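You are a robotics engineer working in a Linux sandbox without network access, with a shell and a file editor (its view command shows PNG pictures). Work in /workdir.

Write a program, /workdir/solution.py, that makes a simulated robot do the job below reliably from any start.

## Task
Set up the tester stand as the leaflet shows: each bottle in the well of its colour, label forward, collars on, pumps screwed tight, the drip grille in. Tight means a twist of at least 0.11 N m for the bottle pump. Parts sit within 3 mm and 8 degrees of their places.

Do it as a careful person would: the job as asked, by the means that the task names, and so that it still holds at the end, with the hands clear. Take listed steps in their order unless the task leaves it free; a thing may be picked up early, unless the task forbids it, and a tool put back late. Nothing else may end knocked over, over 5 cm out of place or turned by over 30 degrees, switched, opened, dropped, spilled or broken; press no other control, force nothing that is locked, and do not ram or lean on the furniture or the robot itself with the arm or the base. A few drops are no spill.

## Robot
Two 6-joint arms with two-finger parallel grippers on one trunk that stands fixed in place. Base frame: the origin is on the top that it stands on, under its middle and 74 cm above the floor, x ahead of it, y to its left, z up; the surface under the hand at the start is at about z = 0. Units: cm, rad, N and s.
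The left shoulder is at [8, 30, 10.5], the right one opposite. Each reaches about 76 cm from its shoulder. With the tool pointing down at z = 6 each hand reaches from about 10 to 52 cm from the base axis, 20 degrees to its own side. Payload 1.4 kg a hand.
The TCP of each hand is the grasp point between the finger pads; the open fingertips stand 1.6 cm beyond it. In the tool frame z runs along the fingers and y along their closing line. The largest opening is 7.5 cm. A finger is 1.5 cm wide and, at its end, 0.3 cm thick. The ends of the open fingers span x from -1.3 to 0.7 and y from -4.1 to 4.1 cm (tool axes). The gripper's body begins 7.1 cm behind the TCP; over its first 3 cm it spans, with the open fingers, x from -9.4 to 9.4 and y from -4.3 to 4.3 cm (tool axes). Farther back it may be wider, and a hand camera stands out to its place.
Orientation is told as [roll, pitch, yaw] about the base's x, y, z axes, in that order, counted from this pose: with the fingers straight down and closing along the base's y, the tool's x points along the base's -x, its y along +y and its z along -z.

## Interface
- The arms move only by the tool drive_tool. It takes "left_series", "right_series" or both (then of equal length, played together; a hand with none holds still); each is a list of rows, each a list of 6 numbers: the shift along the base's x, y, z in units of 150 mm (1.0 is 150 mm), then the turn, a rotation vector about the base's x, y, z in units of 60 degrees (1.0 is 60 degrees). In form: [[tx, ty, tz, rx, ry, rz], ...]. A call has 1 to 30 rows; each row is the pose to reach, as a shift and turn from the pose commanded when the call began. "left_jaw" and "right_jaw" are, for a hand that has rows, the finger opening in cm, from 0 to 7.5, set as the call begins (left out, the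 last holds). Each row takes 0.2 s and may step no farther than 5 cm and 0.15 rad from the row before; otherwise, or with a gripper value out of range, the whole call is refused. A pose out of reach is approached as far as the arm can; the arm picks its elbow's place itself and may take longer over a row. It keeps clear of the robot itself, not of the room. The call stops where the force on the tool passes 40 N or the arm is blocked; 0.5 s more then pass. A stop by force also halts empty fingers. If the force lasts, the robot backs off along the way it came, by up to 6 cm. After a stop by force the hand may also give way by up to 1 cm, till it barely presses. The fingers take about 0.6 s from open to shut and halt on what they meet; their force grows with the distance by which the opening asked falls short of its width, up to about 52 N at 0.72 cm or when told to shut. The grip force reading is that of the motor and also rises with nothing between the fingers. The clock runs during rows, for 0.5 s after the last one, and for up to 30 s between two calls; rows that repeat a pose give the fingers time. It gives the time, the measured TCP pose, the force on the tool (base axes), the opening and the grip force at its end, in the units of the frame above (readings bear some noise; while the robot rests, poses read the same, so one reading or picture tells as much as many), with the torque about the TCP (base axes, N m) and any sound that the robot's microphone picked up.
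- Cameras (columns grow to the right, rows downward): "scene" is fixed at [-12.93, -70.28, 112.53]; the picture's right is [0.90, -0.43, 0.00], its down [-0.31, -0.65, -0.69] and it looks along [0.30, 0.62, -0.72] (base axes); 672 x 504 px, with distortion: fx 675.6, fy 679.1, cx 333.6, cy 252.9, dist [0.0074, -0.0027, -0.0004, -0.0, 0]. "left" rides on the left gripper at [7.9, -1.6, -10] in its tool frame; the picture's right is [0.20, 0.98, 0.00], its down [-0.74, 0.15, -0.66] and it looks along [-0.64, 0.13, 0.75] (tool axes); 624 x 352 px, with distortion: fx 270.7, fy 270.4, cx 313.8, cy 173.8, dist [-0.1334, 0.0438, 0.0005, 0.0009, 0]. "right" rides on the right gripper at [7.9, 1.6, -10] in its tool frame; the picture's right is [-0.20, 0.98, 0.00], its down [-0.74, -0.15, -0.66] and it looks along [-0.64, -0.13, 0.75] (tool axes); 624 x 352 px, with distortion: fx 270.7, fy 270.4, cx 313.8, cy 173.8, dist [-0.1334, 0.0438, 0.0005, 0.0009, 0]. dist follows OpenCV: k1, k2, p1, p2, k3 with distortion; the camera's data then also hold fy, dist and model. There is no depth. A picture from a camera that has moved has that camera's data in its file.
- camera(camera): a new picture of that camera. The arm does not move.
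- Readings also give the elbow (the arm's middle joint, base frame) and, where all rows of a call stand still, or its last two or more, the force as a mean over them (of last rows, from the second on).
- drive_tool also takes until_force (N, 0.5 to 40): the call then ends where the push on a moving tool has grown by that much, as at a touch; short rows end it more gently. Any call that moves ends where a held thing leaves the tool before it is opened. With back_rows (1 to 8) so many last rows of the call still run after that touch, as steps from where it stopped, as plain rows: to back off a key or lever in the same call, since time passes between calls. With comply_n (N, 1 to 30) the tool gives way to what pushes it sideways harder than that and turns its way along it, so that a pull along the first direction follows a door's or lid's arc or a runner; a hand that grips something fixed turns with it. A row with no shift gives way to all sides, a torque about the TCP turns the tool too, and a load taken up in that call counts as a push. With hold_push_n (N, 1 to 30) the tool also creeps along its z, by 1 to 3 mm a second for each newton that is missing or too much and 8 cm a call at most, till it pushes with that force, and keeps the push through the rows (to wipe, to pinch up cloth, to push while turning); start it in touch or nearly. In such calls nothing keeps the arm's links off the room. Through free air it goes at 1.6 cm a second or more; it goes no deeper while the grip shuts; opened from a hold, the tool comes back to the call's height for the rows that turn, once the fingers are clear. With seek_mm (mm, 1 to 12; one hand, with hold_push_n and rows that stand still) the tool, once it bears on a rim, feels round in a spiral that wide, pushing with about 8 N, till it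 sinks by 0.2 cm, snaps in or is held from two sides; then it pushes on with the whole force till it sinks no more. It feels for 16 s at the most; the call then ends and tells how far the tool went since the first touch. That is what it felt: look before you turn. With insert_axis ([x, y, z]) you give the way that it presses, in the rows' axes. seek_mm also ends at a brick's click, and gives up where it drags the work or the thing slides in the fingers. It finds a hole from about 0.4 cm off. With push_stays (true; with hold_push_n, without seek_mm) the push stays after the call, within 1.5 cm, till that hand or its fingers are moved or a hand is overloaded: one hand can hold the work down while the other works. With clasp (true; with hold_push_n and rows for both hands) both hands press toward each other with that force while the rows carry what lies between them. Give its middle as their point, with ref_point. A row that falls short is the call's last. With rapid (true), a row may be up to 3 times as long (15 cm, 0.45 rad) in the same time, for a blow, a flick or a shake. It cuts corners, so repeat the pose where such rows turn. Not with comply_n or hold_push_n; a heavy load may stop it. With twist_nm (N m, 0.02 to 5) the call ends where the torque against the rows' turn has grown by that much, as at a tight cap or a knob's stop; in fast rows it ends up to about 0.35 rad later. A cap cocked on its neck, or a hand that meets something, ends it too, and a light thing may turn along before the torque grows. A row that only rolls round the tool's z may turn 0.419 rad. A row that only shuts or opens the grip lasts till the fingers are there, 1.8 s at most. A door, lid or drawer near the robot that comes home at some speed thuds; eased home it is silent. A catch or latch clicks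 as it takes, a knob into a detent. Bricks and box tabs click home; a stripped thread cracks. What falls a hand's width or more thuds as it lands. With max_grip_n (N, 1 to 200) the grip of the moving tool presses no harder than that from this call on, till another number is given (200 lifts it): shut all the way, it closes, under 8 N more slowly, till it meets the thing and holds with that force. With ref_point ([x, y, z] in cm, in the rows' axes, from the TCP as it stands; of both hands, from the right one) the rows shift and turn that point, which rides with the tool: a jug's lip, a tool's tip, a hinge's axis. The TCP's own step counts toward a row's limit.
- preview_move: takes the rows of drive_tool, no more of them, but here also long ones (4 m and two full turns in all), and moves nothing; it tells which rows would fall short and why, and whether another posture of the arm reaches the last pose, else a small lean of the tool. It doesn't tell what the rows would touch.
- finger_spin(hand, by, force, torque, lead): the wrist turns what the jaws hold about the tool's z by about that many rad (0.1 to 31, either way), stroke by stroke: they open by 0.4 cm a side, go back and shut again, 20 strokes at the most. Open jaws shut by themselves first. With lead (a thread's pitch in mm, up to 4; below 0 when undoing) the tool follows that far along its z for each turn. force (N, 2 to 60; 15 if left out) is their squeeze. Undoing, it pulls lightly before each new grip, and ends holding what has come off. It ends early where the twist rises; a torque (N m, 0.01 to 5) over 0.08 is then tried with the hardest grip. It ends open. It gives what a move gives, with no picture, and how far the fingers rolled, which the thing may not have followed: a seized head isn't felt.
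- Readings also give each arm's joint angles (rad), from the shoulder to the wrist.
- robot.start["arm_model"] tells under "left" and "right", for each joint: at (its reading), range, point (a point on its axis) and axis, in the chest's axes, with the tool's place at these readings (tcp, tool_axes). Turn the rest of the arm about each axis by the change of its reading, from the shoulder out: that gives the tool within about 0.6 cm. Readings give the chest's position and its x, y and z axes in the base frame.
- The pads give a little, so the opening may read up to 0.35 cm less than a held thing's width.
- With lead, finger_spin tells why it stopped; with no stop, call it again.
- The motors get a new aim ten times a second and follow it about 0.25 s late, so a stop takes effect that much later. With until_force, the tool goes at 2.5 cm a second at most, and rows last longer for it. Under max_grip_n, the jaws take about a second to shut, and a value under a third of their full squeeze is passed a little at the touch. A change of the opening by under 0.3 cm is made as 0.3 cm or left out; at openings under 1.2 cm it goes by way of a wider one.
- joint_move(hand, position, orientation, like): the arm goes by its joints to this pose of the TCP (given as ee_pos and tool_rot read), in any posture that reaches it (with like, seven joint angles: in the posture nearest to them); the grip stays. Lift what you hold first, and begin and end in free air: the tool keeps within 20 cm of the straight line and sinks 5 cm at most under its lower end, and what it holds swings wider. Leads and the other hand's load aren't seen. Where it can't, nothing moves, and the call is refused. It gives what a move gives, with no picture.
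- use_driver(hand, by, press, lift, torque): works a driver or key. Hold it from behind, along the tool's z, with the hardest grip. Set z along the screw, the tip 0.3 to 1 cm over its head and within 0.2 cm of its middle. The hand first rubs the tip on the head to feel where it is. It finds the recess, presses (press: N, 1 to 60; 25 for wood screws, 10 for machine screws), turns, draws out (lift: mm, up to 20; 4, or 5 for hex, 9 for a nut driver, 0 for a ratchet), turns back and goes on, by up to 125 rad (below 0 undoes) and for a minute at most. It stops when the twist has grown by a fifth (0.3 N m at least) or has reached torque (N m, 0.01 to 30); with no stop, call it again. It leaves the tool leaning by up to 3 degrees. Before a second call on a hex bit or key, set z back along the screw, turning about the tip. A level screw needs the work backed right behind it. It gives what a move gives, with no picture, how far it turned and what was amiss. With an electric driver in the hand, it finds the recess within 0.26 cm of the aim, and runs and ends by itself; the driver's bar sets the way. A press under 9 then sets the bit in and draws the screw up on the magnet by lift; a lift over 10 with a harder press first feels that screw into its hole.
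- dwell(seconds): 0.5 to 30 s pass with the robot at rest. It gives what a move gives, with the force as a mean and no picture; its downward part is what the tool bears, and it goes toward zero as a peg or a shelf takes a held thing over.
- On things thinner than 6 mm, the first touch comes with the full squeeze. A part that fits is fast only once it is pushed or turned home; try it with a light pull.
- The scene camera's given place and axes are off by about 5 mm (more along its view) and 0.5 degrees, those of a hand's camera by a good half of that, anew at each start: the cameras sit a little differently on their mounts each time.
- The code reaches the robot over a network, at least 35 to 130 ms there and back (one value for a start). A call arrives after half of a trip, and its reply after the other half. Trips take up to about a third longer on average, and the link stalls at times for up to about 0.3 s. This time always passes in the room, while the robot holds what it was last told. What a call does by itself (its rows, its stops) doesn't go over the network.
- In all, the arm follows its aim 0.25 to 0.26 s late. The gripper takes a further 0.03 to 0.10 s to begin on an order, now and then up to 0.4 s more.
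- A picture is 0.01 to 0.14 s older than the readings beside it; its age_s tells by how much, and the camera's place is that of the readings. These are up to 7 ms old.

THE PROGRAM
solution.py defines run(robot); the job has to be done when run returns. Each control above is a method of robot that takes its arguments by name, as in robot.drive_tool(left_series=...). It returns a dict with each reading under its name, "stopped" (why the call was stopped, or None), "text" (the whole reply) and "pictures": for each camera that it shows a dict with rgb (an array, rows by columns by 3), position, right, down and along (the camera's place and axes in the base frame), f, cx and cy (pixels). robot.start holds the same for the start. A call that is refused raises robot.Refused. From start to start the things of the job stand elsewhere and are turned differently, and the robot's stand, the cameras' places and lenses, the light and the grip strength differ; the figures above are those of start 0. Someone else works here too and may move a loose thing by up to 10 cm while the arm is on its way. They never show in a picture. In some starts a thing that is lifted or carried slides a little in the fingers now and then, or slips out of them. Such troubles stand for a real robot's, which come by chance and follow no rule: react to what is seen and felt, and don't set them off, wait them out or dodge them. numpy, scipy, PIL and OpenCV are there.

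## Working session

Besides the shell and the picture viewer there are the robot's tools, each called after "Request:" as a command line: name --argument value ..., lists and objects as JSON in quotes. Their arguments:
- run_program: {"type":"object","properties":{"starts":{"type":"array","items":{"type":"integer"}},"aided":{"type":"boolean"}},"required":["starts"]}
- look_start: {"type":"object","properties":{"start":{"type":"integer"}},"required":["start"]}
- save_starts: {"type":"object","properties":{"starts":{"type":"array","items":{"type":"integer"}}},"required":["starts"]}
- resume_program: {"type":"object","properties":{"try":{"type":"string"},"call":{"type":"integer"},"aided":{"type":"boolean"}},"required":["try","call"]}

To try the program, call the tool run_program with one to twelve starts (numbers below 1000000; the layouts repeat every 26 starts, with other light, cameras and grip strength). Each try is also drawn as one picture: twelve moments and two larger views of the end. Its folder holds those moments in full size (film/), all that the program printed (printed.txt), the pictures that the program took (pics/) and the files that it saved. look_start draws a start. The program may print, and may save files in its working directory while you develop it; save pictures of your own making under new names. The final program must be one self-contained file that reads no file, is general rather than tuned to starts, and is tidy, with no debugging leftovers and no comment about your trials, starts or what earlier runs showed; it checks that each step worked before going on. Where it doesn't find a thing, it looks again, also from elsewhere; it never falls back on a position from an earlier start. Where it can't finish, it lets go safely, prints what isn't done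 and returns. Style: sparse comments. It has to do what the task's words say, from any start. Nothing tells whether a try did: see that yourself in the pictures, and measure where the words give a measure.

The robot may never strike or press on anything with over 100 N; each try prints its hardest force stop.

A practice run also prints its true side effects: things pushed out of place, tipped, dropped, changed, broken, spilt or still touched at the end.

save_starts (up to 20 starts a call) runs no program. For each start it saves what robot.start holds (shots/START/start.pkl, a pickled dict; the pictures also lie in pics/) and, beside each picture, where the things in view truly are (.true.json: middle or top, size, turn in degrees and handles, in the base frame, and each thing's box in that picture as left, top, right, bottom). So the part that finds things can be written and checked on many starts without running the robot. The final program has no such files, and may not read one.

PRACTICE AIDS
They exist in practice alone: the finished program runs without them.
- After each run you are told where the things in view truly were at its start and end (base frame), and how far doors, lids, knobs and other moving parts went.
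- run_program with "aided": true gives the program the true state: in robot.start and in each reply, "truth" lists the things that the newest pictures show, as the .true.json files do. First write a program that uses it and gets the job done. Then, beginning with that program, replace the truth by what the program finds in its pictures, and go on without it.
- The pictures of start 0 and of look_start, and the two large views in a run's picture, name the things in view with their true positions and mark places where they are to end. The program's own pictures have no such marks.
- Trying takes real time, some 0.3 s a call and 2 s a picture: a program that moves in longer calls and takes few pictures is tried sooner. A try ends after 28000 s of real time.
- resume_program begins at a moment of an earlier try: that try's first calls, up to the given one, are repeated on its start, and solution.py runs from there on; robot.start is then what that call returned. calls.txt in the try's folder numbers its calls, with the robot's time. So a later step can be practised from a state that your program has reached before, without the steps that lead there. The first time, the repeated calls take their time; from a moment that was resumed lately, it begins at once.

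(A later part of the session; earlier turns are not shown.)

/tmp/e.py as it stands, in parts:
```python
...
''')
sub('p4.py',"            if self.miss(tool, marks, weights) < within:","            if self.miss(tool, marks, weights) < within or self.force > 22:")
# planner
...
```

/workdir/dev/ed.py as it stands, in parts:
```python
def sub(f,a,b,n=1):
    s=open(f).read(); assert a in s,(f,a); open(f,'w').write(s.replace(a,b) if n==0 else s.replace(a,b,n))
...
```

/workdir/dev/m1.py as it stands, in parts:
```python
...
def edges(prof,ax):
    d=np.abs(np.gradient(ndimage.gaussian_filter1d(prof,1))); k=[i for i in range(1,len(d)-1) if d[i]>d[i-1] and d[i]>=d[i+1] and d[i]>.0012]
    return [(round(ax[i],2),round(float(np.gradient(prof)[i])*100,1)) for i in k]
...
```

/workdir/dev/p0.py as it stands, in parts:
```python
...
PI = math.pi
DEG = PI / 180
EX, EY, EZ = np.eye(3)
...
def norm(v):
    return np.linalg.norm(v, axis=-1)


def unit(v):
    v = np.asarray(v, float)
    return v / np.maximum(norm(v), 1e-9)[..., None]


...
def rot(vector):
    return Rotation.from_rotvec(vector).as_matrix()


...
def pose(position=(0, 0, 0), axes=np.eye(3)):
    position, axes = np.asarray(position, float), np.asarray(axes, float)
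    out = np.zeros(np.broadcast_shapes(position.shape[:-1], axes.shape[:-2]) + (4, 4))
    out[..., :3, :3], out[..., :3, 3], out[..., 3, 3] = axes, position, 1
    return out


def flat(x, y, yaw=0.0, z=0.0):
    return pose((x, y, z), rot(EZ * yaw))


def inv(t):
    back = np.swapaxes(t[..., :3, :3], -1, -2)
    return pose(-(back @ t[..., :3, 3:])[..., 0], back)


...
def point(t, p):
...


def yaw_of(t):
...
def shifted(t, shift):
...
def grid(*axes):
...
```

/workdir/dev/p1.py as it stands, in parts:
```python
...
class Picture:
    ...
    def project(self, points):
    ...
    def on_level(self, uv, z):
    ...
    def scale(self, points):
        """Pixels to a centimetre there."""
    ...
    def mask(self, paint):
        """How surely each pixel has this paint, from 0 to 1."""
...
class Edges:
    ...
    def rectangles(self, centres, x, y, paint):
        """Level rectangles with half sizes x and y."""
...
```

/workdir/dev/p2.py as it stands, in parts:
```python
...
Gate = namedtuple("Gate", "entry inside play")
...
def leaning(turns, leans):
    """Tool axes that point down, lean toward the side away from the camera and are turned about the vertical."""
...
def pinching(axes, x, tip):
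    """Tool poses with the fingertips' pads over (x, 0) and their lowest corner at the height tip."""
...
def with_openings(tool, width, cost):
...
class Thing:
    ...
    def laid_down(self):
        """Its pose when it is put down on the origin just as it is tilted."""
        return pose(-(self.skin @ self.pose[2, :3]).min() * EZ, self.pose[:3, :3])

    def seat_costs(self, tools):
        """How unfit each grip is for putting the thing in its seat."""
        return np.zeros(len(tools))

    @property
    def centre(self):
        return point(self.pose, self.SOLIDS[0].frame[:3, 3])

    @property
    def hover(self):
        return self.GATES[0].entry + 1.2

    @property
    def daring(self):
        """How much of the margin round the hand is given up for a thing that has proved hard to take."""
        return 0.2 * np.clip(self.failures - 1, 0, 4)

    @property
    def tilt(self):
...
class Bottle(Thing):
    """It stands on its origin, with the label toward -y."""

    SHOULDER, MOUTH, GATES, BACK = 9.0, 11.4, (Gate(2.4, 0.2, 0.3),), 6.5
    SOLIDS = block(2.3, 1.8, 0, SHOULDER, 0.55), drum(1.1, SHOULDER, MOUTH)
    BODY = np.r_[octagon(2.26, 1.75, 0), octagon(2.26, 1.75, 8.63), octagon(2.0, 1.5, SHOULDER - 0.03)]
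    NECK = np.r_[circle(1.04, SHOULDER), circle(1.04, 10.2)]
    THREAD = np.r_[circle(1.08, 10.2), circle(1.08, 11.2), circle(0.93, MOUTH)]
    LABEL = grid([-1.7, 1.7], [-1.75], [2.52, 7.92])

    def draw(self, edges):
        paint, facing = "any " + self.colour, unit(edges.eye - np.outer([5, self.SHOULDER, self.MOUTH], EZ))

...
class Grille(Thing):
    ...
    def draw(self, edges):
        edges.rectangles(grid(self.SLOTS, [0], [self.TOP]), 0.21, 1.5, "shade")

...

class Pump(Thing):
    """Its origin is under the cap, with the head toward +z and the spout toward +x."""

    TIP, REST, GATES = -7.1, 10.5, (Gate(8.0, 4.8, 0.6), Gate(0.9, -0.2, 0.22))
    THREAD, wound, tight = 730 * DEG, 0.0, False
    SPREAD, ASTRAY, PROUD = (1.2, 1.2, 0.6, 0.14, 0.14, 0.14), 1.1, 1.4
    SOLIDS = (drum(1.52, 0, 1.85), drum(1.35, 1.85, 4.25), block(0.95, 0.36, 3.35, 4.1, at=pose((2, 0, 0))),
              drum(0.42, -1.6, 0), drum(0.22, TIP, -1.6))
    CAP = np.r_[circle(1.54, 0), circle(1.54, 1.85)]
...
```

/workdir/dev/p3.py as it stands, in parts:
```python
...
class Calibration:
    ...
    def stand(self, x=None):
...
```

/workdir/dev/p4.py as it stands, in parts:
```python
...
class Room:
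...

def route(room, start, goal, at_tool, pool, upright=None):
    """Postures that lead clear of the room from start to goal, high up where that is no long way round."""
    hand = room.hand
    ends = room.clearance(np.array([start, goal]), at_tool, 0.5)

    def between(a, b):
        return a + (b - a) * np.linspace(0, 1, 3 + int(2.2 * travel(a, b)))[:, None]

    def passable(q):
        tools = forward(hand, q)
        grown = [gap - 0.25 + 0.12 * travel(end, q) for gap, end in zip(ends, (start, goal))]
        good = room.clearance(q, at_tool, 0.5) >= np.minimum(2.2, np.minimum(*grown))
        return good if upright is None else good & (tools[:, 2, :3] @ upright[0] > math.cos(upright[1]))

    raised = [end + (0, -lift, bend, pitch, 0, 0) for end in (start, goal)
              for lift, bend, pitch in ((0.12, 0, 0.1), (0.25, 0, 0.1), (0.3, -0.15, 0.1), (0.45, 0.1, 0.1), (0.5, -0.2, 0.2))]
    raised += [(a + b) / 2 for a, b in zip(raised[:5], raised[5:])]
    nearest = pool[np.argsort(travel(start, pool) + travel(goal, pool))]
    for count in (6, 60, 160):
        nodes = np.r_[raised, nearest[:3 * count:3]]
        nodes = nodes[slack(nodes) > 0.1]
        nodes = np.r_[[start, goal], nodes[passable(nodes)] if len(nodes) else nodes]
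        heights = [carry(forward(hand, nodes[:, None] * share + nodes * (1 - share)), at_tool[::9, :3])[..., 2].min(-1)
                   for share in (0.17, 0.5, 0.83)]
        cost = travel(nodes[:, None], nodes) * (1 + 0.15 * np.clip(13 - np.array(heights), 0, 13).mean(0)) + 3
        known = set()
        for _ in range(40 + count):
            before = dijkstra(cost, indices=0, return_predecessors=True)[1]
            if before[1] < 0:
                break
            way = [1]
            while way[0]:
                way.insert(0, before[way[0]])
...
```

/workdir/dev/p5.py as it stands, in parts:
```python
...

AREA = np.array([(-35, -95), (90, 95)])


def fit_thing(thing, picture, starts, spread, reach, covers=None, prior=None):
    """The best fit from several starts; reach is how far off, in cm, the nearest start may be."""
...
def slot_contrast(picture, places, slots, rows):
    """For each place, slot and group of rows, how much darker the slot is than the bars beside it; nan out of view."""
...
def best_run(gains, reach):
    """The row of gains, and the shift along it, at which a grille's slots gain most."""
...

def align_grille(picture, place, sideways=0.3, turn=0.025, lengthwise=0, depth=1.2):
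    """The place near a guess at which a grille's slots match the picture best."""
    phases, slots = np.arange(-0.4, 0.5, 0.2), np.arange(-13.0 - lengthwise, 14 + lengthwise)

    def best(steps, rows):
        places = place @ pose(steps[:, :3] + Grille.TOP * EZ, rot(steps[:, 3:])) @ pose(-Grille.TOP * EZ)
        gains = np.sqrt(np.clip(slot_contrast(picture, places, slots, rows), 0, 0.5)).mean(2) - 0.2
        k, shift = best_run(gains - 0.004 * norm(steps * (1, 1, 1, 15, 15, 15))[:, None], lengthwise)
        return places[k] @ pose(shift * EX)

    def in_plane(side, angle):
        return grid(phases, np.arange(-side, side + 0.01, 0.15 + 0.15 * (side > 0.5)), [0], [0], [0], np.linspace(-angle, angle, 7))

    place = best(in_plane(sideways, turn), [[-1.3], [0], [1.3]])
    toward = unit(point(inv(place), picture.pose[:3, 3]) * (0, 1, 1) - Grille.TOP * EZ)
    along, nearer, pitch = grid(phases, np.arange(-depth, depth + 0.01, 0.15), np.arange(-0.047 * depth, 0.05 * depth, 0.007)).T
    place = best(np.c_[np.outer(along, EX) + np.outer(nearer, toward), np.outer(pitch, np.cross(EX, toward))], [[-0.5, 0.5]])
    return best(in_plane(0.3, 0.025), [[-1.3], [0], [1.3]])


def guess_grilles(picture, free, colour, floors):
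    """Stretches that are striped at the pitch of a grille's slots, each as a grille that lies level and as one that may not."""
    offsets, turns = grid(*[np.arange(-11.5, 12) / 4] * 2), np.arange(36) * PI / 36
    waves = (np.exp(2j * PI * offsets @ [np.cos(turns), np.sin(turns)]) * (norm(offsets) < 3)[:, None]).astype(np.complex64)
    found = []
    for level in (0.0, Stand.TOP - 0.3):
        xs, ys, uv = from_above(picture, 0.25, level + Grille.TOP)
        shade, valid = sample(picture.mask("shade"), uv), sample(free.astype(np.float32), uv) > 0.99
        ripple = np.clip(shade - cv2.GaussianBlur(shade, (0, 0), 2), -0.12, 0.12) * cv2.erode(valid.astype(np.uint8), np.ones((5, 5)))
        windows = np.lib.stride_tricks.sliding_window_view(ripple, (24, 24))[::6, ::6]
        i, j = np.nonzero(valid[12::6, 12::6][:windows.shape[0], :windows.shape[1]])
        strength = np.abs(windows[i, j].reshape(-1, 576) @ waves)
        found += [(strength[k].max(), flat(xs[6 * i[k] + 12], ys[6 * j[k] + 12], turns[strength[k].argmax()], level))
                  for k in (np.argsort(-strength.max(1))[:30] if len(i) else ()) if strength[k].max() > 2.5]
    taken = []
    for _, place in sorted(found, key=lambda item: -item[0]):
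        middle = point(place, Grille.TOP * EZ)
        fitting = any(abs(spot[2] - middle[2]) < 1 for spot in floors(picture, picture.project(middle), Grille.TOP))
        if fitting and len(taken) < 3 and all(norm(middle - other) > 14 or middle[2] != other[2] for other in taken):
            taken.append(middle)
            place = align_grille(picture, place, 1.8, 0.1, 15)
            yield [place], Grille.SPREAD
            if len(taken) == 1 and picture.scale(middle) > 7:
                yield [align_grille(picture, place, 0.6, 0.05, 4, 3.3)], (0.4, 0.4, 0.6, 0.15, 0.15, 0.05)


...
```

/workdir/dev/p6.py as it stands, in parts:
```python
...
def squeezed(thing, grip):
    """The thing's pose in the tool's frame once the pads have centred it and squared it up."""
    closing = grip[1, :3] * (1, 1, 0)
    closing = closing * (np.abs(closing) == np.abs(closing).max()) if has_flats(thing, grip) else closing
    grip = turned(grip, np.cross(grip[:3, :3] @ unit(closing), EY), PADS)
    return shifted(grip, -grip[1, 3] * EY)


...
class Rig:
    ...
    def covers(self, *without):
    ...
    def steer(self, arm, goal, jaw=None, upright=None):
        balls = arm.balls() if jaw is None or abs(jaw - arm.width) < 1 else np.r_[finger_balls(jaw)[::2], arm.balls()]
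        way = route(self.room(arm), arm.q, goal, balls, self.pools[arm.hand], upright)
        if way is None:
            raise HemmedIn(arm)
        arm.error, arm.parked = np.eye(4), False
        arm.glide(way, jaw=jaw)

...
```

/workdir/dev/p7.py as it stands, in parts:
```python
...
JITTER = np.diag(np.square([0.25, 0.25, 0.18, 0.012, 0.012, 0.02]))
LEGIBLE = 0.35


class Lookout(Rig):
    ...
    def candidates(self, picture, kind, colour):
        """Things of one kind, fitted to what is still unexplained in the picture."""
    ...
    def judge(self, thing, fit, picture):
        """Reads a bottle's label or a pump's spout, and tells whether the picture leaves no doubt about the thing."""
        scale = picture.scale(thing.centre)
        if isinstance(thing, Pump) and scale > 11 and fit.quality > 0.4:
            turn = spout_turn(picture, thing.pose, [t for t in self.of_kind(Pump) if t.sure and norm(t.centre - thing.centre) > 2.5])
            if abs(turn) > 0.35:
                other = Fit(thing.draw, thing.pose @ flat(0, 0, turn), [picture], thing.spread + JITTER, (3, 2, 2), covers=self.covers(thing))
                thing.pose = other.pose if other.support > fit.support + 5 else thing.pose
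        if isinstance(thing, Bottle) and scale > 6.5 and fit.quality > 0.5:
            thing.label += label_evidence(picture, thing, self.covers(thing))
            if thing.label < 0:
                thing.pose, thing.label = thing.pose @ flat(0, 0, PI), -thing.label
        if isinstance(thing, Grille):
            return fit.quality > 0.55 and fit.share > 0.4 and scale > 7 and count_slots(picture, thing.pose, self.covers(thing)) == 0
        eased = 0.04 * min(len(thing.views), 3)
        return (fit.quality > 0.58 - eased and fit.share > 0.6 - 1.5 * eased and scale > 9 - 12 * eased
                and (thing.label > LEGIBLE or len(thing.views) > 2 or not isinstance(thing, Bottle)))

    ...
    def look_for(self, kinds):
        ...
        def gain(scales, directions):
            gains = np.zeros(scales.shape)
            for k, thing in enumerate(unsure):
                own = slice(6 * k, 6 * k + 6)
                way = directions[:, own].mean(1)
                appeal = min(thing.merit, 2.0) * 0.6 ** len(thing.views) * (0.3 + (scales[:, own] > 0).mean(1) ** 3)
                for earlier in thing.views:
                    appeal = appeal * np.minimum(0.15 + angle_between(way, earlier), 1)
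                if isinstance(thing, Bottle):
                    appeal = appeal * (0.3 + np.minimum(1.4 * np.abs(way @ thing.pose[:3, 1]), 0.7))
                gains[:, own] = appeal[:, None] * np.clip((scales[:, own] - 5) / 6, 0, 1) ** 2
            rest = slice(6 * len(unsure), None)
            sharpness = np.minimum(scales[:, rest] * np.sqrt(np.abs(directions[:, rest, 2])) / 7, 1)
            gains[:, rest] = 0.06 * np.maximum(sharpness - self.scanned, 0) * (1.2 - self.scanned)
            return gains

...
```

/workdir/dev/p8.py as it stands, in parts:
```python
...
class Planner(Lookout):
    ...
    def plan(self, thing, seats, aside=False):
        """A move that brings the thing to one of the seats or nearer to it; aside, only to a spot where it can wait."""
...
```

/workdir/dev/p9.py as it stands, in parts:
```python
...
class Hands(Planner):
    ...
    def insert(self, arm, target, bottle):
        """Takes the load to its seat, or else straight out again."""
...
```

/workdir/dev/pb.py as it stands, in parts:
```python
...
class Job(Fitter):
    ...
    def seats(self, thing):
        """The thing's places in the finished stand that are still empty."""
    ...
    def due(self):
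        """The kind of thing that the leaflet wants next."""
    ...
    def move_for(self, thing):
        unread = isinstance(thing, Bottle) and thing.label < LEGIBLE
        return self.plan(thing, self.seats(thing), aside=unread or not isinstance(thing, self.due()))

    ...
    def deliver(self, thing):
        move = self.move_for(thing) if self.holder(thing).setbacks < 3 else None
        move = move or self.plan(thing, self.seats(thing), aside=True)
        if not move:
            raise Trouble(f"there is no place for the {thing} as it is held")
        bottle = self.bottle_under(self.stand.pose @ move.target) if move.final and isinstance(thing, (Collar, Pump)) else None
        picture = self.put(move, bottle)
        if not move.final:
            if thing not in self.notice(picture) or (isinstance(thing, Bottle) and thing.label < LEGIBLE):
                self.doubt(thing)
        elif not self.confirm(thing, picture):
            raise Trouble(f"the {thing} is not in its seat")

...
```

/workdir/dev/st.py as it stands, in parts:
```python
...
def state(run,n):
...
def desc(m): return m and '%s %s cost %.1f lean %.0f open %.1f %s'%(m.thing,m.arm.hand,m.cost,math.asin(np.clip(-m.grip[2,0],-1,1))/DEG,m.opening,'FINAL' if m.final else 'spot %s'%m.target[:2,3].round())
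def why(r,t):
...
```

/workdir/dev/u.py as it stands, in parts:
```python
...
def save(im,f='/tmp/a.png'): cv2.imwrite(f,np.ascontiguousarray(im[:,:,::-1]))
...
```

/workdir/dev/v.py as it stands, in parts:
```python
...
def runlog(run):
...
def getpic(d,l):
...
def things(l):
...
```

```bash
cd /workdir/dev; sed -i 's/self.force > 22/self.force > 16/' /tmp/e.py; PYTHONPATH=. python /tmp/e.py; grep -n "resting()" p*.py dv.py; awk '/^class Fit/,0' p1.py; awk '/^class Picture/,/^class Covers/' p1.py | grep -n -A22 "def mask"; grep -n -B1 -A14 "^PAINTS" p1.py; grep -n -i "grille" /workdir/runs/020_start15/out.txt | tail -12 | cut -c1-200
```

```text
class Fit:
    """A shape's pose, drawn to its edges in the pictures and held back by a prior."""

    def __init__(self, draw, start, pictures, spread, reaches, prior=None, covers=None):
        spread = np.asarray(spread, float)
        stiffness = np.linalg.inv(np.diag(spread ** 2) if spread.ndim == 1 else spread)
        prior = start if prior is None else prior
        self.pose = start
        for reach in reaches:
            matches, self.expected, total = [], 0.0, 0.0
            for picture in pictures:
                edges = Edges(picture, inv(picture.pose) @ self.pose)
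                draw(edges)
                found = edges.search(reach, covers)
                self.expected, total = self.expected + edges.expected, total + edges.total
                if found:
                    matches.append((picture, *found))
            for _ in range(3):
                self.information, pull, self.support = np.zeros((6, 6)), np.zeros(6), 0.0
                for picture, points, normals, targets, weights in matches:
                    lever = points @ self.pose[:3, :3].T
                    uv = picture.project(lever + self.pose[:3, 3] + 0.01 * np.eye(4)[:, None, 1:])
                    miss = np.sum((uv[0] - targets) * normals, 1)
                    slope = np.sum((uv[1:] - uv[0]) * normals, 2).T / 0.01
                    rows = np.c_[slope, np.cross(lever, slope)]
                    grain = np.maximum(0.9, 0.065 * picture.scale(lever + self.pose[:3, 3]))
                    scale = np.maximum(0.9 * grain, reach / 3)
                    trust = weights / (1 + (miss / scale) ** 2) / scale ** 2
                    self.information += rows.T @ (rows * trust[:, None])
                    pull += rows.T @ (trust * miss)
                    self.support += np.sum(weights * np.exp(-0.5 * (miss / grain) ** 2))
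                off = displacement(prior, self.pose)
                self.pose = displaced(self.pose, -np.linalg.solve(self.information + stiffness, pull + stiffness @ off))
        self.quality, self.share = self.support / max(self.expected, 1.0), self.expected / max(total, 1.0)
        self.covariance = np.linalg.inv(self.information + stiffness)
        self.strain = math.sqrt(off @ stiffness @ off)
90:    def mask(self, paint):
91-        """How surely each pixel has this paint, from 0 to 1."""
92-        if paint not in self.masks:
93-            self.masks[paint] = self.classify(paint).astype(np.float32)
94-        return self.masks[paint]
95-
96-    def classify(self, paint):
97-        hue, saturation = self.tint(0.012) if paint.startswith("any") else self.chroma
98-        if paint.split()[-1] in PAINTS:
99-            middle, spread, least, dimmest = PAINTS[paint.split()[-1]]
100-            off = np.abs((hue - middle + 180) % 360 - 180)
101-            pure = ramp(spread - off, 8) * ramp(saturation - least, 0.6 * least)
102-            if paint.startswith("any"):
103-                return 0.5 * pure + 0.5 * ramp(spread + 6 - off, 12) * ramp(saturation - 0.45 * least - 0.008 / (self.light + 0.01), 0.4 * least)
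104-            return pure * ramp(self.rgb.max(2) - dimmest, 0.5 * dimmest)
105-        if paint == "tag":
106-            return np.max([self.mask(c) for c in COLOURS], 0) * ramp(self.light - 0.5, 0.2)
107-        if paint == "black":
108-            return ramp(0.5 - self.light, 0.3) * ramp(0.22 - saturation, 0.14)
109-        if paint == "ink":
110-            return np.maximum(-1.5 * np.log(self.light + 0.05) - 0.25, 0) * ramp(0.25 - saturation, 0.14)
111-        if paint == "dark":
112-            return ramp(0.6 - self.light, 0.7)
5-# hue and its spread in degrees, least saturation, least brightness
6:PAINTS = {"purple": (44, 17, 0.13, 0.05), "pink": (10, 16, 0.13, 0.4), "orange": (-61, 12, 0.42, 0.3),
7-          "yellow": (-82, 9, 0.36, 0.35), "green": (-128, 18, 0.26, 0.2), "blue": (150, 18, 0.22, 0.2)}
8-COLOURS = ("blue", "orange", "green", "pink")
9-
10-
11-def ramp(x, width):
12-    return np.clip(0.5 + x / width, 0, 1)
13-
14-
15-def sample(image, uv, outside=0.0):
16-    uv = np.asarray(uv, np.float32)
17-    flat_uv = uv.reshape(-1, 2)
18-    count = len(flat_uv)
19-    padded = np.zeros((count // 1024 + 1, 1024, 2), np.float32)
20-    padded.reshape(-1, 2)[:count] = flat_uv
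133:#969   SEAT grille None (0.00 0.00 0.00|0.0 0.0 0.0)
134:#971   SEAT grille None (0.00 0.00 0.00|0.0 0.0 0.0)
135:#973   SEAT grille None (0.00 0.00 0.00|0.0 0.0 0.0)
136:#973   doubt grille [ 31. -17.   3.]
137:no grille can be taken
138:#973 TROUBLE no grille can be taken 
139:#1012   SEAT grille False (0.77 -1.11 0.83|-2.0 3.7 3.8)
140:#1014   SEAT grille None (0.00 0.00 0.00|0.0 0.0 0.0)
141:#1017   SEAT grille None (0.00 0.00 0.00|0.0 0.0 0.0)
142:no grille can be taken
143:#1017 TROUBLE no grille can be taken 
144:Not done: 1 grille(s) not in place
```

```bash
cd /workdir/dev; cat > /tmp/g.py <<'E'
import sys; sys.path.insert(0,'/workdir/dev')
from v import *
d,L=runlog('020_start15')
print(L['pics'][0].keys())
out=[]
for l in L['pics']:
    tr=l.get('truth') or []
    for t in tr:
        if 'grille' in str(t.get('name','')):
            out.append((l['n'],l['cam'],t))
print(len(out)); print(out[0]); print(out[-1])
print([ (n,c) for n,c,t in out][-60:])
E
python /tmp/g.py | cut -c1-1200; sed -n 1,25p /workdir/runs/020_start15/out.txt | cut -c1-160; sed -n 112,125p p1.py
```

```text
dict_keys(['n', 'cam', 'pose', 'tool', 'q', 'width', 'hidden', 'stand', 'x', 'truth', 'grip', 'things', 'k', 'total'])
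435
(3, 'scene', {'name': 'drip grille', 'centre': [20.5, 12.9, 0.7], 'size': [28.0, 3.6, 1.4], 'yaw': -84.0, 'tilt': 0, 'foot_top_z': [0.0, 1.4]})
(1017, 'left', {'name': 'drip grille', 'centre': [25.6, 9.3, 1.8], 'size': [28.0, 3.6, 1.4], 'yaw': -93.0, 'tilt': 90, 'foot_top_z': [0.0, 3.6]})
[(882, 'right'), (884, 'right'), (886, 'right'), (888, 'right'), (890, 'right'), (893, 'left'), (895, 'scene'), (897, 'right'), (899, 'right'), (902, 'left'), (905, 'right'), (908, 'left'), (910, 'left'), (912, 'left'), (915, 'right'), (917, 'right'), (919, 'right'), (921, 'right'), (923, 'right'), (925, 'right'), (928, 'left'), (930, 'left'), (932, 'left'), (934, 'left'), (936, 'scene'), (938, 'right'), (940, 'right'), (942, 'right'), (944, 'right'), (947, 'left'), (949, 'left'), (951, 'left'), (954, 'right'), (956, 'right'), (958, 'right'), (960, 'right'), (962, 'right'), (965, 'left'), (967, 'left'), (969, 'left'), (971, 'left'), (973, 'left'), (975, 'scene'), (977, 'left'), (979, 'left'), (982, 'right'), (985, 'left'), (988, 'right'), (991, 'left'), (993, 'left'), (995, 'left'), (998, 'right'), (1001, 'left'), (1003, 'left'), (1005, 'left'), (1007, 'left'), (1010, 'right'), (1012, 'right'), (1014, 'right'), (1017, 'left')]
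#41 work 98.8 []
#41 PICK grille right cost 6.4 lean 16 open 6.0 FINAL [21. 13.  0.] t 99
#50   held w 3.53 q 0.72 (0.22 -0.00 0.08|-0.2 -0.5 -0.4)
#50 PUT grille right cost 1.2 lean 16 open 5.9 FINAL t 114
the right arm was stopped: stopped in row 5 (right hand): the held thing left the tool; the commanded pose is now the measured one
#51 TROUBLE the right arm was stopped: stopped in row 5 (right hand): the held thing left the tool; the commanded pose is  
#51   doubt grille [29.  4.  0.]
#72   doubt green bottle [46. 22. -0.]
#92   SEAT grille None (0.00 0.00 0.00|0.0 0.0 0.0)
#94   SEAT grille None (0.00 0.00 0.00|0.0 0.0 0.0)
#96   SEAT grille None (0.00 0.00 0.00|0.0 0.0 0.0)
#96   doubt grille [ 31. -17.   3.]
no grille can be taken
#96 TROUBLE no grille can be taken 
#132   SEAT grille None (0.00 0.00 0.00|0.0 0.0 0.0)
#134   SEAT grille None (0.00 0.00 0.00|0.0 0.0 0.0)
#137   SEAT grille None (0.00 0.00 0.00|0.0 0.0 0.0)
#137   doubt grille [ 31. -17.   3.]
no grille can be taken
#137 TROUBLE no grille can be taken 
#175   SEAT grille None (0.00 0.00 0.00|0.0 0.0 0.0)
#177   SEAT grille None (0.00 0.00 0.00|0.0 0.0 0.0)
#180   SEAT grille None (0.00 0.00 0.00|0.0 0.0 0.0)
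#180   doubt grille [ 31. -17.   3.]
no grille can be taken
        return self.tint(0.046)

    def mask(self, paint):
        """How surely each pixel has this paint, from 0 to 1."""
        if paint not in self.masks:
            self.masks[paint] = self.classify(paint).astype(np.float32)
        return self.masks[paint]

    def classify(self, paint):
        hue, saturation = self.tint(0.012) if paint.startswith("any") else self.chroma
        if paint.split()[-1] in PAINTS:
            middle, spread, least, dimmest = PAINTS[paint.split()[-1]]
            off = np.abs((hue - middle + 180) % 360 - 180)
            pure = ramp(spread - off, 8) * ramp(saturation - least, 0.6 * least)
```

```bash
cd /workdir/dev; python v.py 020_start15 0.8 54 57 61 65 80 98 103 110 120; python - <<'E'
import sys; sys.path.insert(0,'/workdir/dev')
from v import *
d,L=runlog('020_start15')
print([(l['n'],l['cam'][0]) for l in L['pics'] if 50<l['n']<140])
E
```

```text
[(55, 's'), (57, 'r'), (59, 'r'), (61, 'r'), (63, 'r'), (66, 'l'), (69, 'r'), (72, 'l'), (74, 'l'), (77, 'r'), (80, 'l'), (82, 'l'), (85, 'r'), (87, 'r'), (90, 'l'), (92, 'l'), (94, 'l'), (96, 'l'), (98, 's'), (100, 'r'), (102, 'r'), (105, 'l'), (108, 'r'), (110, 'r'), (113, 'l'), (115, 'l'), (117, 'l'), (119, 'l'), (122, 'r'), (124, 'r'), (126, 'r'), (128, 'r'), (130, 'r'), (132, 'r'), (134, 'r'), (137, 'l'), (139, 's')]
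```

View /tmp/a.png

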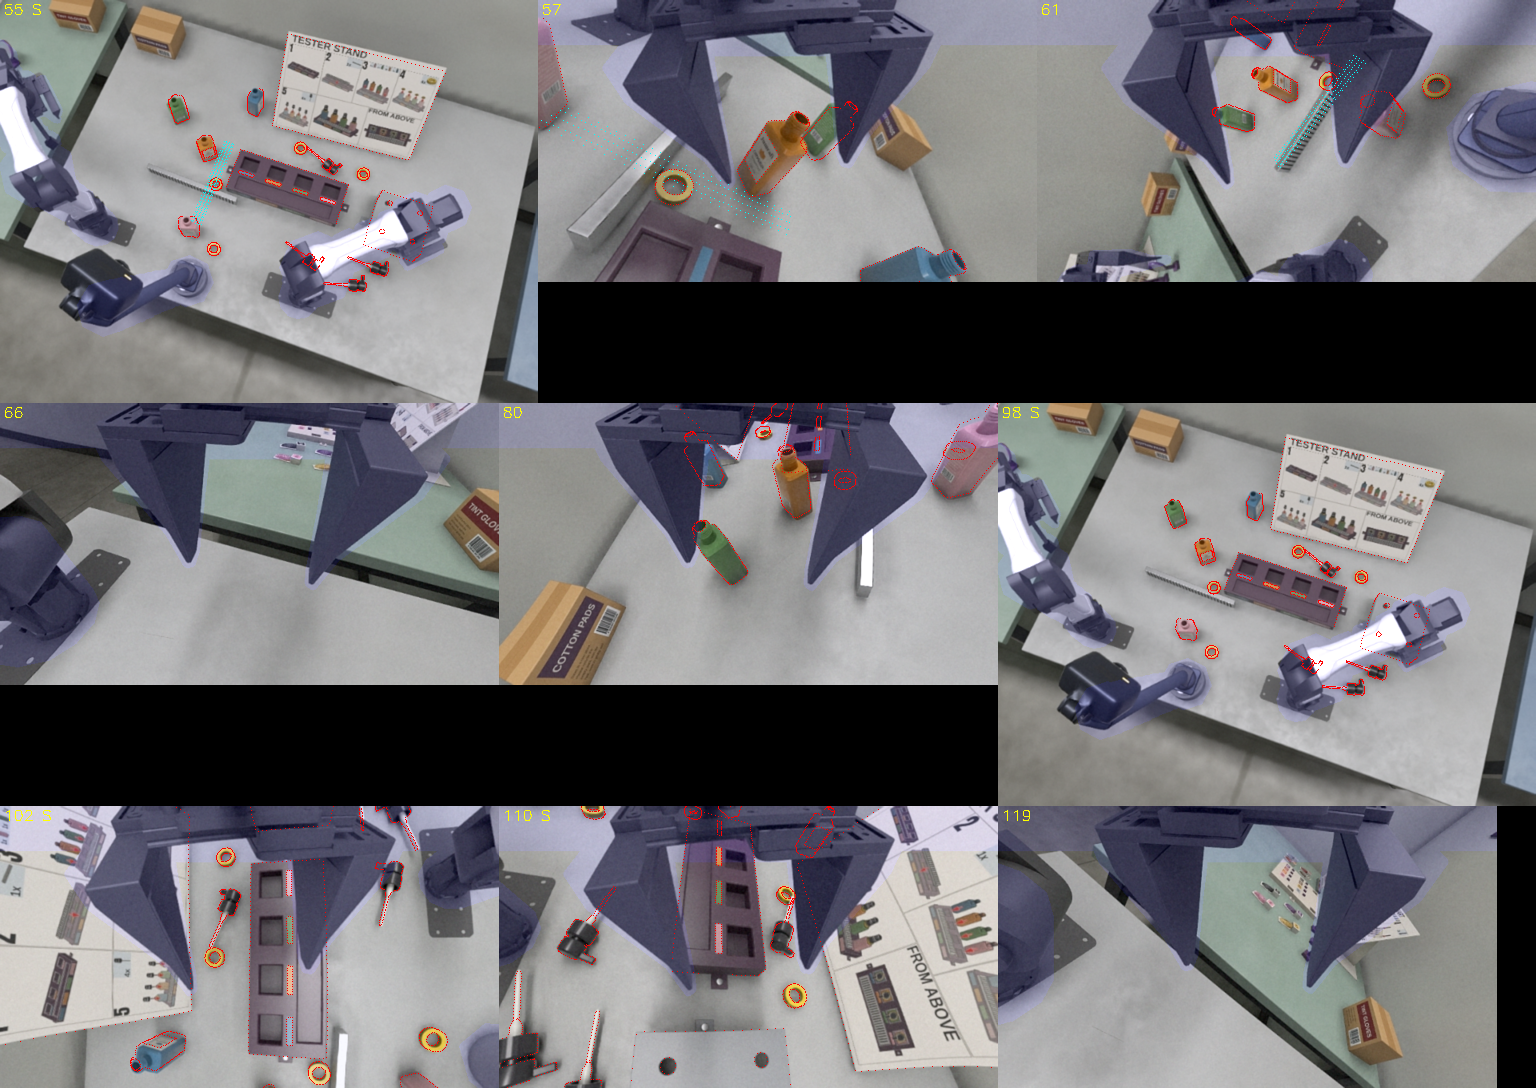

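```bash
cd /workdir/dev; cat > /tmp/e.py <<'E'
from ed import *
sub('p2.py','''    @property
    def tilt(self):''','''    @property
    def ready(self):
        """Whether it may go to its seat without being put down and looked at first."""
        return True

    @property
    def tilt(self):''')
sub('p2.py','''    SHOULDER, MOUTH, GATES, BACK = 9.0, 11.4, (Gate(2.4, 0.2, 0.3),), 6.5
''','''    SHOULDER, MOUTH, GATES, BACK, LEGIBLE = 9.0, 11.4, (Gate(2.4, 0.2, 0.3),), 6.5, 0.35
''')
sub('p2.py','''    def rests(self):
        return np.array([np.eye(4), self.laid_down()]''','''    @property
    def ready(self):
        return self.label > self.LEGIBLE

    def rests(self):
        return np.array([np.eye(4), self.laid_down()]''')
sub('p7.py','LEGIBLE = 0.35\n','')
sub('p7.py','(thing.label > LEGIBLE or len(thing.views) > 2 or not isinstance(thing, Bottle))','(thing.ready or len(thing.views) > 2)')
sub('pb.py','''        unread = isinstance(thing, Bottle) and thing.label < LEGIBLE
        return self.plan(thing, self.seats(thing), aside=unread or not isinstance(thing, self.due()))''','''        return self.plan(thing, self.seats(thing), aside=not (thing.ready and isinstance(thing, self.due())))''')
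sub('pb.py',"or (isinstance(thing, Bottle) and thing.label < LEGIBLE):","or not thing.ready:")
between('p2.py','''        edges.rectangles(grid(self.SLOTS''','''class Pump''','''        if unit(edges.eye - self.TOP * EZ)[2] > 0.12:
            edges.rectangles(grid(self.SLOTS, [0], [self.TOP]), 0.21, 1.5, "shade")

    def odds(self, place):
        return 1.0 if place[2, 2] > 0.9995 else 0.85

    @property
    def ready(self):
        return abs(self.pose[2, 1]) < 0.5

    def rests(self):
        """One that stands on its edge is put down so far tilted that it falls flat."""
        axes = rot(0 * EX if self.ready else math.copysign(0.7, self.pose[2, 1]) * EX)
        return pose(-(self.skin @ axes[2]).min() * EZ, axes)[None]

    def grips(self):
        turn, lean, x = grid([0, PI], np.arange(-32, 33, 8) * DEG, [-4, -2, 0, 2, 4]).T
        cost = 10 * lean ** 2 + 0.2 * (x - 1.5 * np.cos(turn)) ** 2
        if self.ready:
            return with_openings(pinching(leaning(turn, lean), x, 0.65), 3.6, cost)
        up = np.sign(self.pose[2, 1])
        edge = pose((0, -1.8 * up, self.TOP / 2), rot(-up * PI / 2 * EX))
        return with_openings(edge @ pinching(leaning(turn, lean), x, 2.0), self.TOP, cost)


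''')
sub('p6.py','''    closing = grip[1, :3] * (1, 1, 0)
''','''    closing = grip[1, :3] * (1, 1, isinstance(thing, Grille))
''')
sub('p6.py',"return shifted(grip, -grip[1, 3] * EY)","return shifted(grip, -(grip @ thing.SOLIDS[0].frame)[1, 3] * EY)")
between('p5.py','def align_grille','def guess_grilles','''def best_striped(picture, place, steps, rows, lengthwise):
    """Of the places that these steps lead to, the one at which a grille's slots match the picture best."""
    places = place @ pose(steps[:, :3] + Grille.TOP * EZ, rot(steps[:, 3:])) @ pose(-Grille.TOP * EZ)
    gains = np.sqrt(np.clip(slot_contrast(picture, places, np.arange(-13.0 - lengthwise, 14 + lengthwise), rows), 0, 0.5)).mean(2) - 0.2
    k, shift = best_run(gains - 0.004 * norm(steps * (1, 1, 1, 15, 15, 15))[:, None], lengthwise)
    return places[k] @ pose(shift * EX)


def align_grille(picture, place, sideways=0.3, turn=0.025, lengthwise=0, depth=1.2):
    def in_plane(side, angle):
        return grid(PHASES, np.arange(-side, side + 0.01, 0.15 + 0.15 * (side > 0.5)), [0], [0], [0], np.linspace(-angle, angle, 7))

    place = best_striped(picture, place, in_plane(sideways, turn), ACROSS, lengthwise)
    toward = unit(point(inv(place), picture.pose[:3, 3]) * (0, 1, 1) - Grille.TOP * EZ)
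    along, nearer, pitch = grid(PHASES, np.arange(-depth, depth + 0.01, 0.15), np.arange(-0.047 * depth, 0.05 * depth, 0.007)).T
    steps = np.c_[np.outer(along, EX) + np.outer(nearer, toward), np.outer(pitch, np.cross(EX, toward))]
    place = best_striped(picture, place, steps, [[-0.5, 0.5]], lengthwise)
    return best_striped(picture, place, in_plane(0.3, 0.025), ACROSS, lengthwise)


def grille_on_edge(picture, place):
    """The pose in which a grille on its long edge gives the stripes that seem to lie level at that place."""
    side = -np.sign(point(inv(place), picture.pose[:3, 3])[1])
    middle = picture.on_level(picture.project(point(place, Grille.TOP * EZ)), place[2, 3] + 1.8)[0]
    place = pose(middle, place[:3, :3] @ rot(side * PI / 2 * EX)) @ pose(-Grille.TOP * EZ)
    for shift, turn, count in ((1.6, 0.6, 25), (0.6, 0.06, 9), (0.3, 0.02, 5)):
        steps = grid(PHASES, [0], np.linspace(-shift, shift, 7), [0], np.linspace(-turn, turn, count), [0])
        place = best_striped(picture, place, steps, ACROSS, 15)
    return place


''')
sub('p5.py','AREA = np.array([(-35, -95), (90, 95)])\n','AREA = np.array([(-35, -95), (90, 95)])\nPHASES, ACROSS = np.arange(-0.4, 0.5, 0.2), [[-1.3], [0], [1.3]]\n')
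sub('p5.py','''            place = align_grille(picture, place, 1.8, 0.1, 15)
            yield [place], Grille.SPREAD
            if len(taken) == 1 and picture.scale(middle) > 7:
                yield [align_grille(picture, place, 0.6, 0.05, 4, 3.3)], (0.4, 0.4, 0.6, 0.15, 0.15, 0.05)
''','''            lying = align_grille(picture, place, 1.8, 0.1, 15)
            yield [lying], Grille.SPREAD
            if len(taken) == 1:
                yield [grille_on_edge(picture, place)], Grille.SPREAD
            if len(taken) == 1 and picture.scale(middle) > 7:
                yield [align_grille(picture, lying, 0.6, 0.05, 4, 3.3)], (0.4, 0.4, 0.6, 0.15, 0.15, 0.05)
''')
sub('p7.py','''np.abs(way @ thing.pose[:3, 1]), 0.7))
''','''np.abs(way @ thing.pose[:3, 1]), 0.7))
                if isinstance(thing, Grille):
                    appeal = appeal * np.clip(2 * way @ thing.pose[:3, 2], 0.05, 1)
''')
# carrying low
sub('p4.py','''def route(room, start, goal, at_tool, pool, upright=None):
    """Postures that lead clear of the room from start to goal, high up where that is no long way round."""''','''def route(room, start, goal, at_tool, pool, cruise, upright=None):
    """Postures that lead clear of the room from start to goal, at the height cruise where that is no long way round."""''')
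sub('p4.py','''    raised = [end + (0, -lift, bend, pitch, 0, 0) for end in (start, goal)
              for lift, bend, pitch in ((0.12, 0, 0.1), (0.25, 0, 0.1), (0.3, -0.15, 0.1), (0.45, 0.1, 0.1), (0.5, -0.2, 0.2))]
    raised += [(a + b) / 2 for a, b in zip(raised[:5], raised[5:])]
''','''    raised = [end + (0, -lift, bend, pitch, 0, 0) for end in (start, (start + goal) / 2, goal) for lift, bend, pitch in
              ((0.06, 0, 0.06), (0.12, 0, 0.1), (0.25, 0, 0.1), (0.3, -0.15, 0.1), (0.45, 0.1, 0.1), (0.5, -0.2, 0.2))]
''')
sub('p4.py',"(1 + 0.15 * np.clip(13 - np.array(heights), 0, 13).mean(0)) + 3","(1 + np.interp(heights, (0, cruise, 50), (0.15 * cruise, 0, 1.5)).mean(0)) + 3")
sub('p6.py',"self.pools[arm.hand], upright)","self.pools[arm.hand], 5 if arm.load else 13, upright)")
E
PYTHONPATH=. python /tmp/e.py; grep -n "LEGIBLE\|route(" p*.py dv.py; cat > /tmp/g.py <<'E'
import sys; sys.path.insert(0,'/workdir/dev')
from st import *
r,d,L,l0=state('020_start15',100)
r.things=[t for t in r.things if not isinstance(t,Grille)]
n=0
for l in [l for l in L['pics'] if l['n']>52][:150]:
    p=getpic(d,l); t0=time.time()
    C=list(r.candidates(p,Grille,None))
    if C:
        t,f=max(C,key=lambda c:c[0].merit)
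        print(l['n'],l['cam'][0],len(C),t.centre.round(1),'yaw %.0f'%(yaw_of(t.pose)/DEG),'tilt %.0f q %.2f sh %.2f merit %.1f'%(t.tilt/DEG,f.quality,f.share,t.merit),'scale %.1f'%p.scale(t.centre),r.judge(t,f,p),'%.1fs'%(time.time()-t0))
E
python /tmp/g.py | head -50
```

```text
p2.py:183:    SHOULDER, MOUTH, GATES, BACK, LEGIBLE = 9.0, 11.4, (Gate(2.4, 0.2, 0.3),), 6.5, 0.35
p2.py:212:        return self.label > self.LEGIBLE
p4.py:65:def route(room, start, goal, at_tool, pool, cruise, upright=None):
p6.py:181:        way = route(self.room(arm), arm.q, goal, balls, self.pools[arm.hand], 5 if arm.load else 13, upright)
59 r 4 [26.4  9.5  2.1] yaw 88 tilt 89 q 0.95 sh 0.68 merit 6.1 scale 11.7 True 0.3s
61 r 2 [26.1  9.6  2.2] yaw 88 tilt 88 q 0.96 sh 0.60 merit 3.0 scale 6.5 False 0.2s
82 l 1 [19.2  3.6  5.2] yaw -4 tilt 6 q 0.20 sh 0.26 merit 0.1 scale 13.0 False 0.3s
132 r 1 [ 39.4 -28.3   4.5] yaw -1 tilt 2 q 0.20 sh 0.40 merit 0.1 scale 8.3 False 0.4s
160 l 1 [ 36.5 -13.5   4.6] yaw 91 tilt 2 q 0.42 sh 0.26 merit 0.2 scale 5.7 False 0.3s
230 l 4 [26.2  9.6  2. ] yaw 88 tilt 88 q 0.98 sh 0.90 merit 5.4 scale 7.3 False 0.3s
238 l 1 [25.1  9.7 -0.1] yaw 88 tilt 0 q 0.27 sh 0.82 merit 0.6 scale 10.1 False 0.3s
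287 r 1 [22.3 -4.2  0.2] yaw 7 tilt 1 q 0.29 sh 0.11 merit 0.1 scale 6.3 False 0.3s
299 l 4 [26.3 17.8  1.9] yaw 88 tilt 87 q 0.96 sh 0.70 merit 4.6 scale 8.5 False 0.3s
358 r 2 [25.2  9.6  0.5] yaw 88 tilt 1 q 0.40 sh 0.42 merit 0.5 scale 7.7 False 0.2s
```

```bash
cd /workdir/dev; cat > /tmp/g.py <<'E'
import sys; sys.path.insert(0,'/workdir/dev')
from st import *
r,d,L,l0=state('020_start15',100)
r.things=[t for t in r.things if not isinstance(t,Grille)]
p=getpic(d,[l for l in L['pics'] if l['n']==59][0])
t,f=max(r.candidates(p,Grille,None),key=lambda c:c[0].merit); t.sure=True; r.things.append(t)
m=r.move_for(t); print(desc(m), t.ready); print(m.target.round(2)); print((r.stand.pose@m.target@m.grip).round(2)); print(squeezed(t,inv(m.grip)).round(2), inv(m.grip).round(2))
# start 3
d,L=runlog('020_start3'); last=L['pics'][-1]['n']
r,d,L,l0=state('020_start3',last)
T=[t for l in L['pics'][-40:] for t in l['truth'] if 'pump' in t['name'] and t['tilt']>150]; print(T[-1])
n0=[l['n'] for l in L['pics'] if any('pump' in t['name'] and t['tilt']>150 for t in l['truth'] or [])]; print(n0[:3],len(n0))
r.things=[t for t in r.things if t.sure]
best=None
for l in [l for l in L['pics'] if l['n'] in n0][:45]:
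    p=getpic(d,l)
    C=[c for c in r.candidates(p,Pump,None) if norm(c[0].centre-T[-1]['centre'])<6]
    if C:
        t,f=max(C,key=lambda c:c[0].merit); ok=r.judge(t,f,p)
        print(l['n'],l['cam'][0],t.centre.round(1),'tilt %.0f q %.2f sh %.2f merit %.1f'%(t.tilt/DEG,f.quality,f.share,t.merit),'scale %.1f'%p.scale(t.centre),ok)
        if ok and (best is None or t.merit>best.merit): best=t
if best: best.sure=True; r.things.append(best); why(r,best); print(desc(r.move_for(best)))
E
python /tmp/g.py | head -70; tail -3 /workdir/runs/020_start16/out.txt; grep -n "bottle" /workdir/runs/020_start16/out.txt | sed -n 20,30p | cut -c1-150
```

```text
grille left cost 9.4 lean 0 open 3.8 spot [-40.  -5.] False
[[  0.48   0.67   0.57 -39.62]
 [ -0.88   0.37   0.31  -5.42]
 [  0.    -0.64   0.76   1.16]
 [  0.     0.     0.     1.  ]]
[[-0.88 -0.31  0.37 30.14]
 [-0.48  0.56 -0.67 24.73]
 [-0.   -0.76 -0.64  2.85]
 [ 0.    0.    0.    1.  ]]
[[ 1.   -0.    0.    2.05]
 [ 0.    0.   -1.    0.7 ]
 [ 0.    1.    0.    1.8 ]
 [ 0.    0.    0.    1.  ]] [[ 1.   -0.   -0.    2.05]
 [-0.   -0.   -1.    0.7 ]
 [ 0.    1.   -0.    1.8 ]
 [ 0.    0.    0.    1.  ]]
{'name': 'bottle pump', 'centre': [39.9, 0.3, 5.7], 'size': [3.1, 4.6, 11.4], 'yaw': -86.0, 'tilt': 180, 'foot_top_z': [0.0, 11.5]}
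[730, 737, 741] 190
837 l [39.3  1.9  2.7] tilt 78 q 0.48 sh 1.00 merit 2.6 scale 20.4 False
839 s [41.2 -1.   1.3] tilt 98 q 0.52 sh 0.72 merit 0.6 scale 3.5 False
841 l [42.5 -3.5  2.4] tilt 122 q 0.39 sh 1.00 merit 1.2 scale 9.8 False
843 l [41.3 -0.8  0.4] tilt 90 q 0.50 sh 1.00 merit 2.2 scale 10.6 False
857 l [40.1 -0.6  2.8] tilt 129 q 0.57 sh 1.00 merit 3.0 scale 11.1 False
859 l [37.5  2.7  3. ] tilt 85 q 0.39 sh 1.00 merit 1.7 scale 21.4 False
862 s [41.1 -1.   1.3] tilt 97 q 0.53 sh 0.66 merit 0.6 scale 3.5 False
864 l [40.2 -0.6  2.7] tilt 119 q 0.52 sh 1.00 merit 2.5 scale 11.4 False
866 l [39.8 -1.6  2.2] tilt 114 q 0.46 sh 1.00 merit 2.4 scale 15.8 False
868 s [41.1 -1.   1.3] tilt 96 q 0.51 sh 0.66 merit 0.6 scale 3.5 False
Not done: 1 bottle(s) not in place
Not done: 4 collar(s) not in place
Not done: 4 pump(s) not in place
50:#337   doubt orange bottle [79. 14. -0.]
51:no bottle can be taken
52:#341 TROUBLE no bottle can be taken 
53:no bottle can be taken
54:#341 TROUBLE no bottle can be taken 
55:no bottle can be taken
56:#341 TROUBLE no bottle can be taken 
57:#341   doubt orange bottle [79. 14. -0.]
58:#359   SEAT orange bottle None (0.00 0.00 0.00|0.0 0.0 0.0)
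59:#361   SEAT orange bottle None (0.00 0.00 0.00|0.0 0.0 0.0)
60:#363   SEAT orange bottle None (0.00 0.00 0.00|0.0 0.0 0.0)
```

```bash
cd /workdir/dev; cat > /tmp/g.py <<'E'
import sys; sys.path.insert(0,'/workdir/dev')
from st import *
d,L=runlog('020_start3'); last=L['pics'][-1]['n']
r,d,L,l0=state('020_start3',last)
r.things=[t for t in r.things if t.sure]
ims=[]
for l in [l for l in L['pics'] if l['n'] in (837,841,843,857,859,864,866)]:
    p=getpic(d,l)
    t=Pump(pose((40.2,-0.4,4.25),rot(PI*EX)))
    f=fit_thing(t,p,[t.pose@flat(0,0,a) for a in (0,2,4)],Pump.SPREAD,.9,r.covers())
    t.pose=f.pose; print(l['n'],t.centre.round(1),'tilt %.0f q %.2f sh %.2f sup %.0f'%(t.tilt/DEG,f.quality,f.share,f.support))
    uv=p.project(t.centre+3*EZ).astype(int); im=(255*np.clip(p.rgb*.62,0,1)**.8).astype(np.uint8); w=(255*p.mask('white'))[...,None].repeat(3,2).astype(np.uint8)
    def crop(im): return cv2.getRectSubPix(im,(200,200),tuple(map(float,uv)))[::-1,::-1]
    ims.append(np.r_[crop(im),crop(w)])
save(np.concatenate(ims,1))
E
python /tmp/g.py; sed -n 125,150p p1.py
```

```text
837 [40.  -0.2  2.6] tilt 171 q 0.16 sh 0.93 sup 19
841 [39.6 -0.1  3.3] tilt 175 q 0.55 sh 0.95 sup 68
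843 [39.  -0.4  3.1] tilt 176 q 0.52 sh 1.00 sup 61
857 [39.5  0.   3.2] tilt 174 q 0.57 sh 0.93 sup 69
859 [40.1 -1.   2.7] tilt 179 q 0.23 sh 1.00 sup 33
864 [39.6 -0.   3.3] tilt 174 q 0.54 sh 0.95 sup 67
866 [39.6 -0.5  3. ] tilt 177 q 0.19 sh 1.00 sup 27
            pure = ramp(spread - off, 8) * ramp(saturation - least, 0.6 * least)
            if paint.startswith("any"):
                return 0.5 * pure + 0.5 * ramp(spread + 6 - off, 12) * ramp(saturation - 0.45 * least - 0.008 / (self.light + 0.01), 0.4 * least)
            return pure * ramp(self.rgb.max(2) - dimmest, 0.5 * dimmest)
        if paint == "tag":
            return np.max([self.mask(c) for c in COLOURS], 0) * ramp(self.light - 0.5, 0.2)
        if paint == "black":
            return ramp(0.5 - self.light, 0.3) * ramp(0.22 - saturation, 0.14)
        if paint == "ink":
            return np.maximum(-1.5 * np.log(self.light + 0.05) - 0.25, 0) * ramp(0.25 - saturation, 0.14)
        if paint == "dark":
            return ramp(0.6 - self.light, 0.7)
        if paint in ("shade", "shine"):
            return np.log(self.light + 0.05) * (1.5 if paint == "shine" else -1.1)
        if paint in ("white", "pale"):
            size = 9 if self.camera == "scene" else 21
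            floor = cv2.morphologyEx(self.light, cv2.MORPH_OPEN, np.ones((size, size)))
            if paint == "pale":
                return ramp(self.light / (floor + 0.01) - 1.1, 0.16) * ramp(self.light - 0.55, 0.3) * ramp(0.16 - saturation, 0.1)
            return ramp(self.light - floor - 0.13, 0.2) * ramp(self.light - 0.9, 0.3) * ramp(0.16 - saturation, 0.1)
        if paint == "grey":
            return ramp(0.8 - self.light, 0.3) * ramp(self.light - 0.35, 0.15) * ramp(0.17 - saturation, 0.1)
        if paint == "table":
            return ramp(0.3 - np.abs(self.light - 1.02), 0.1) * ramp(0.11 - saturation, 0.04)
        raise KeyError(paint)
```

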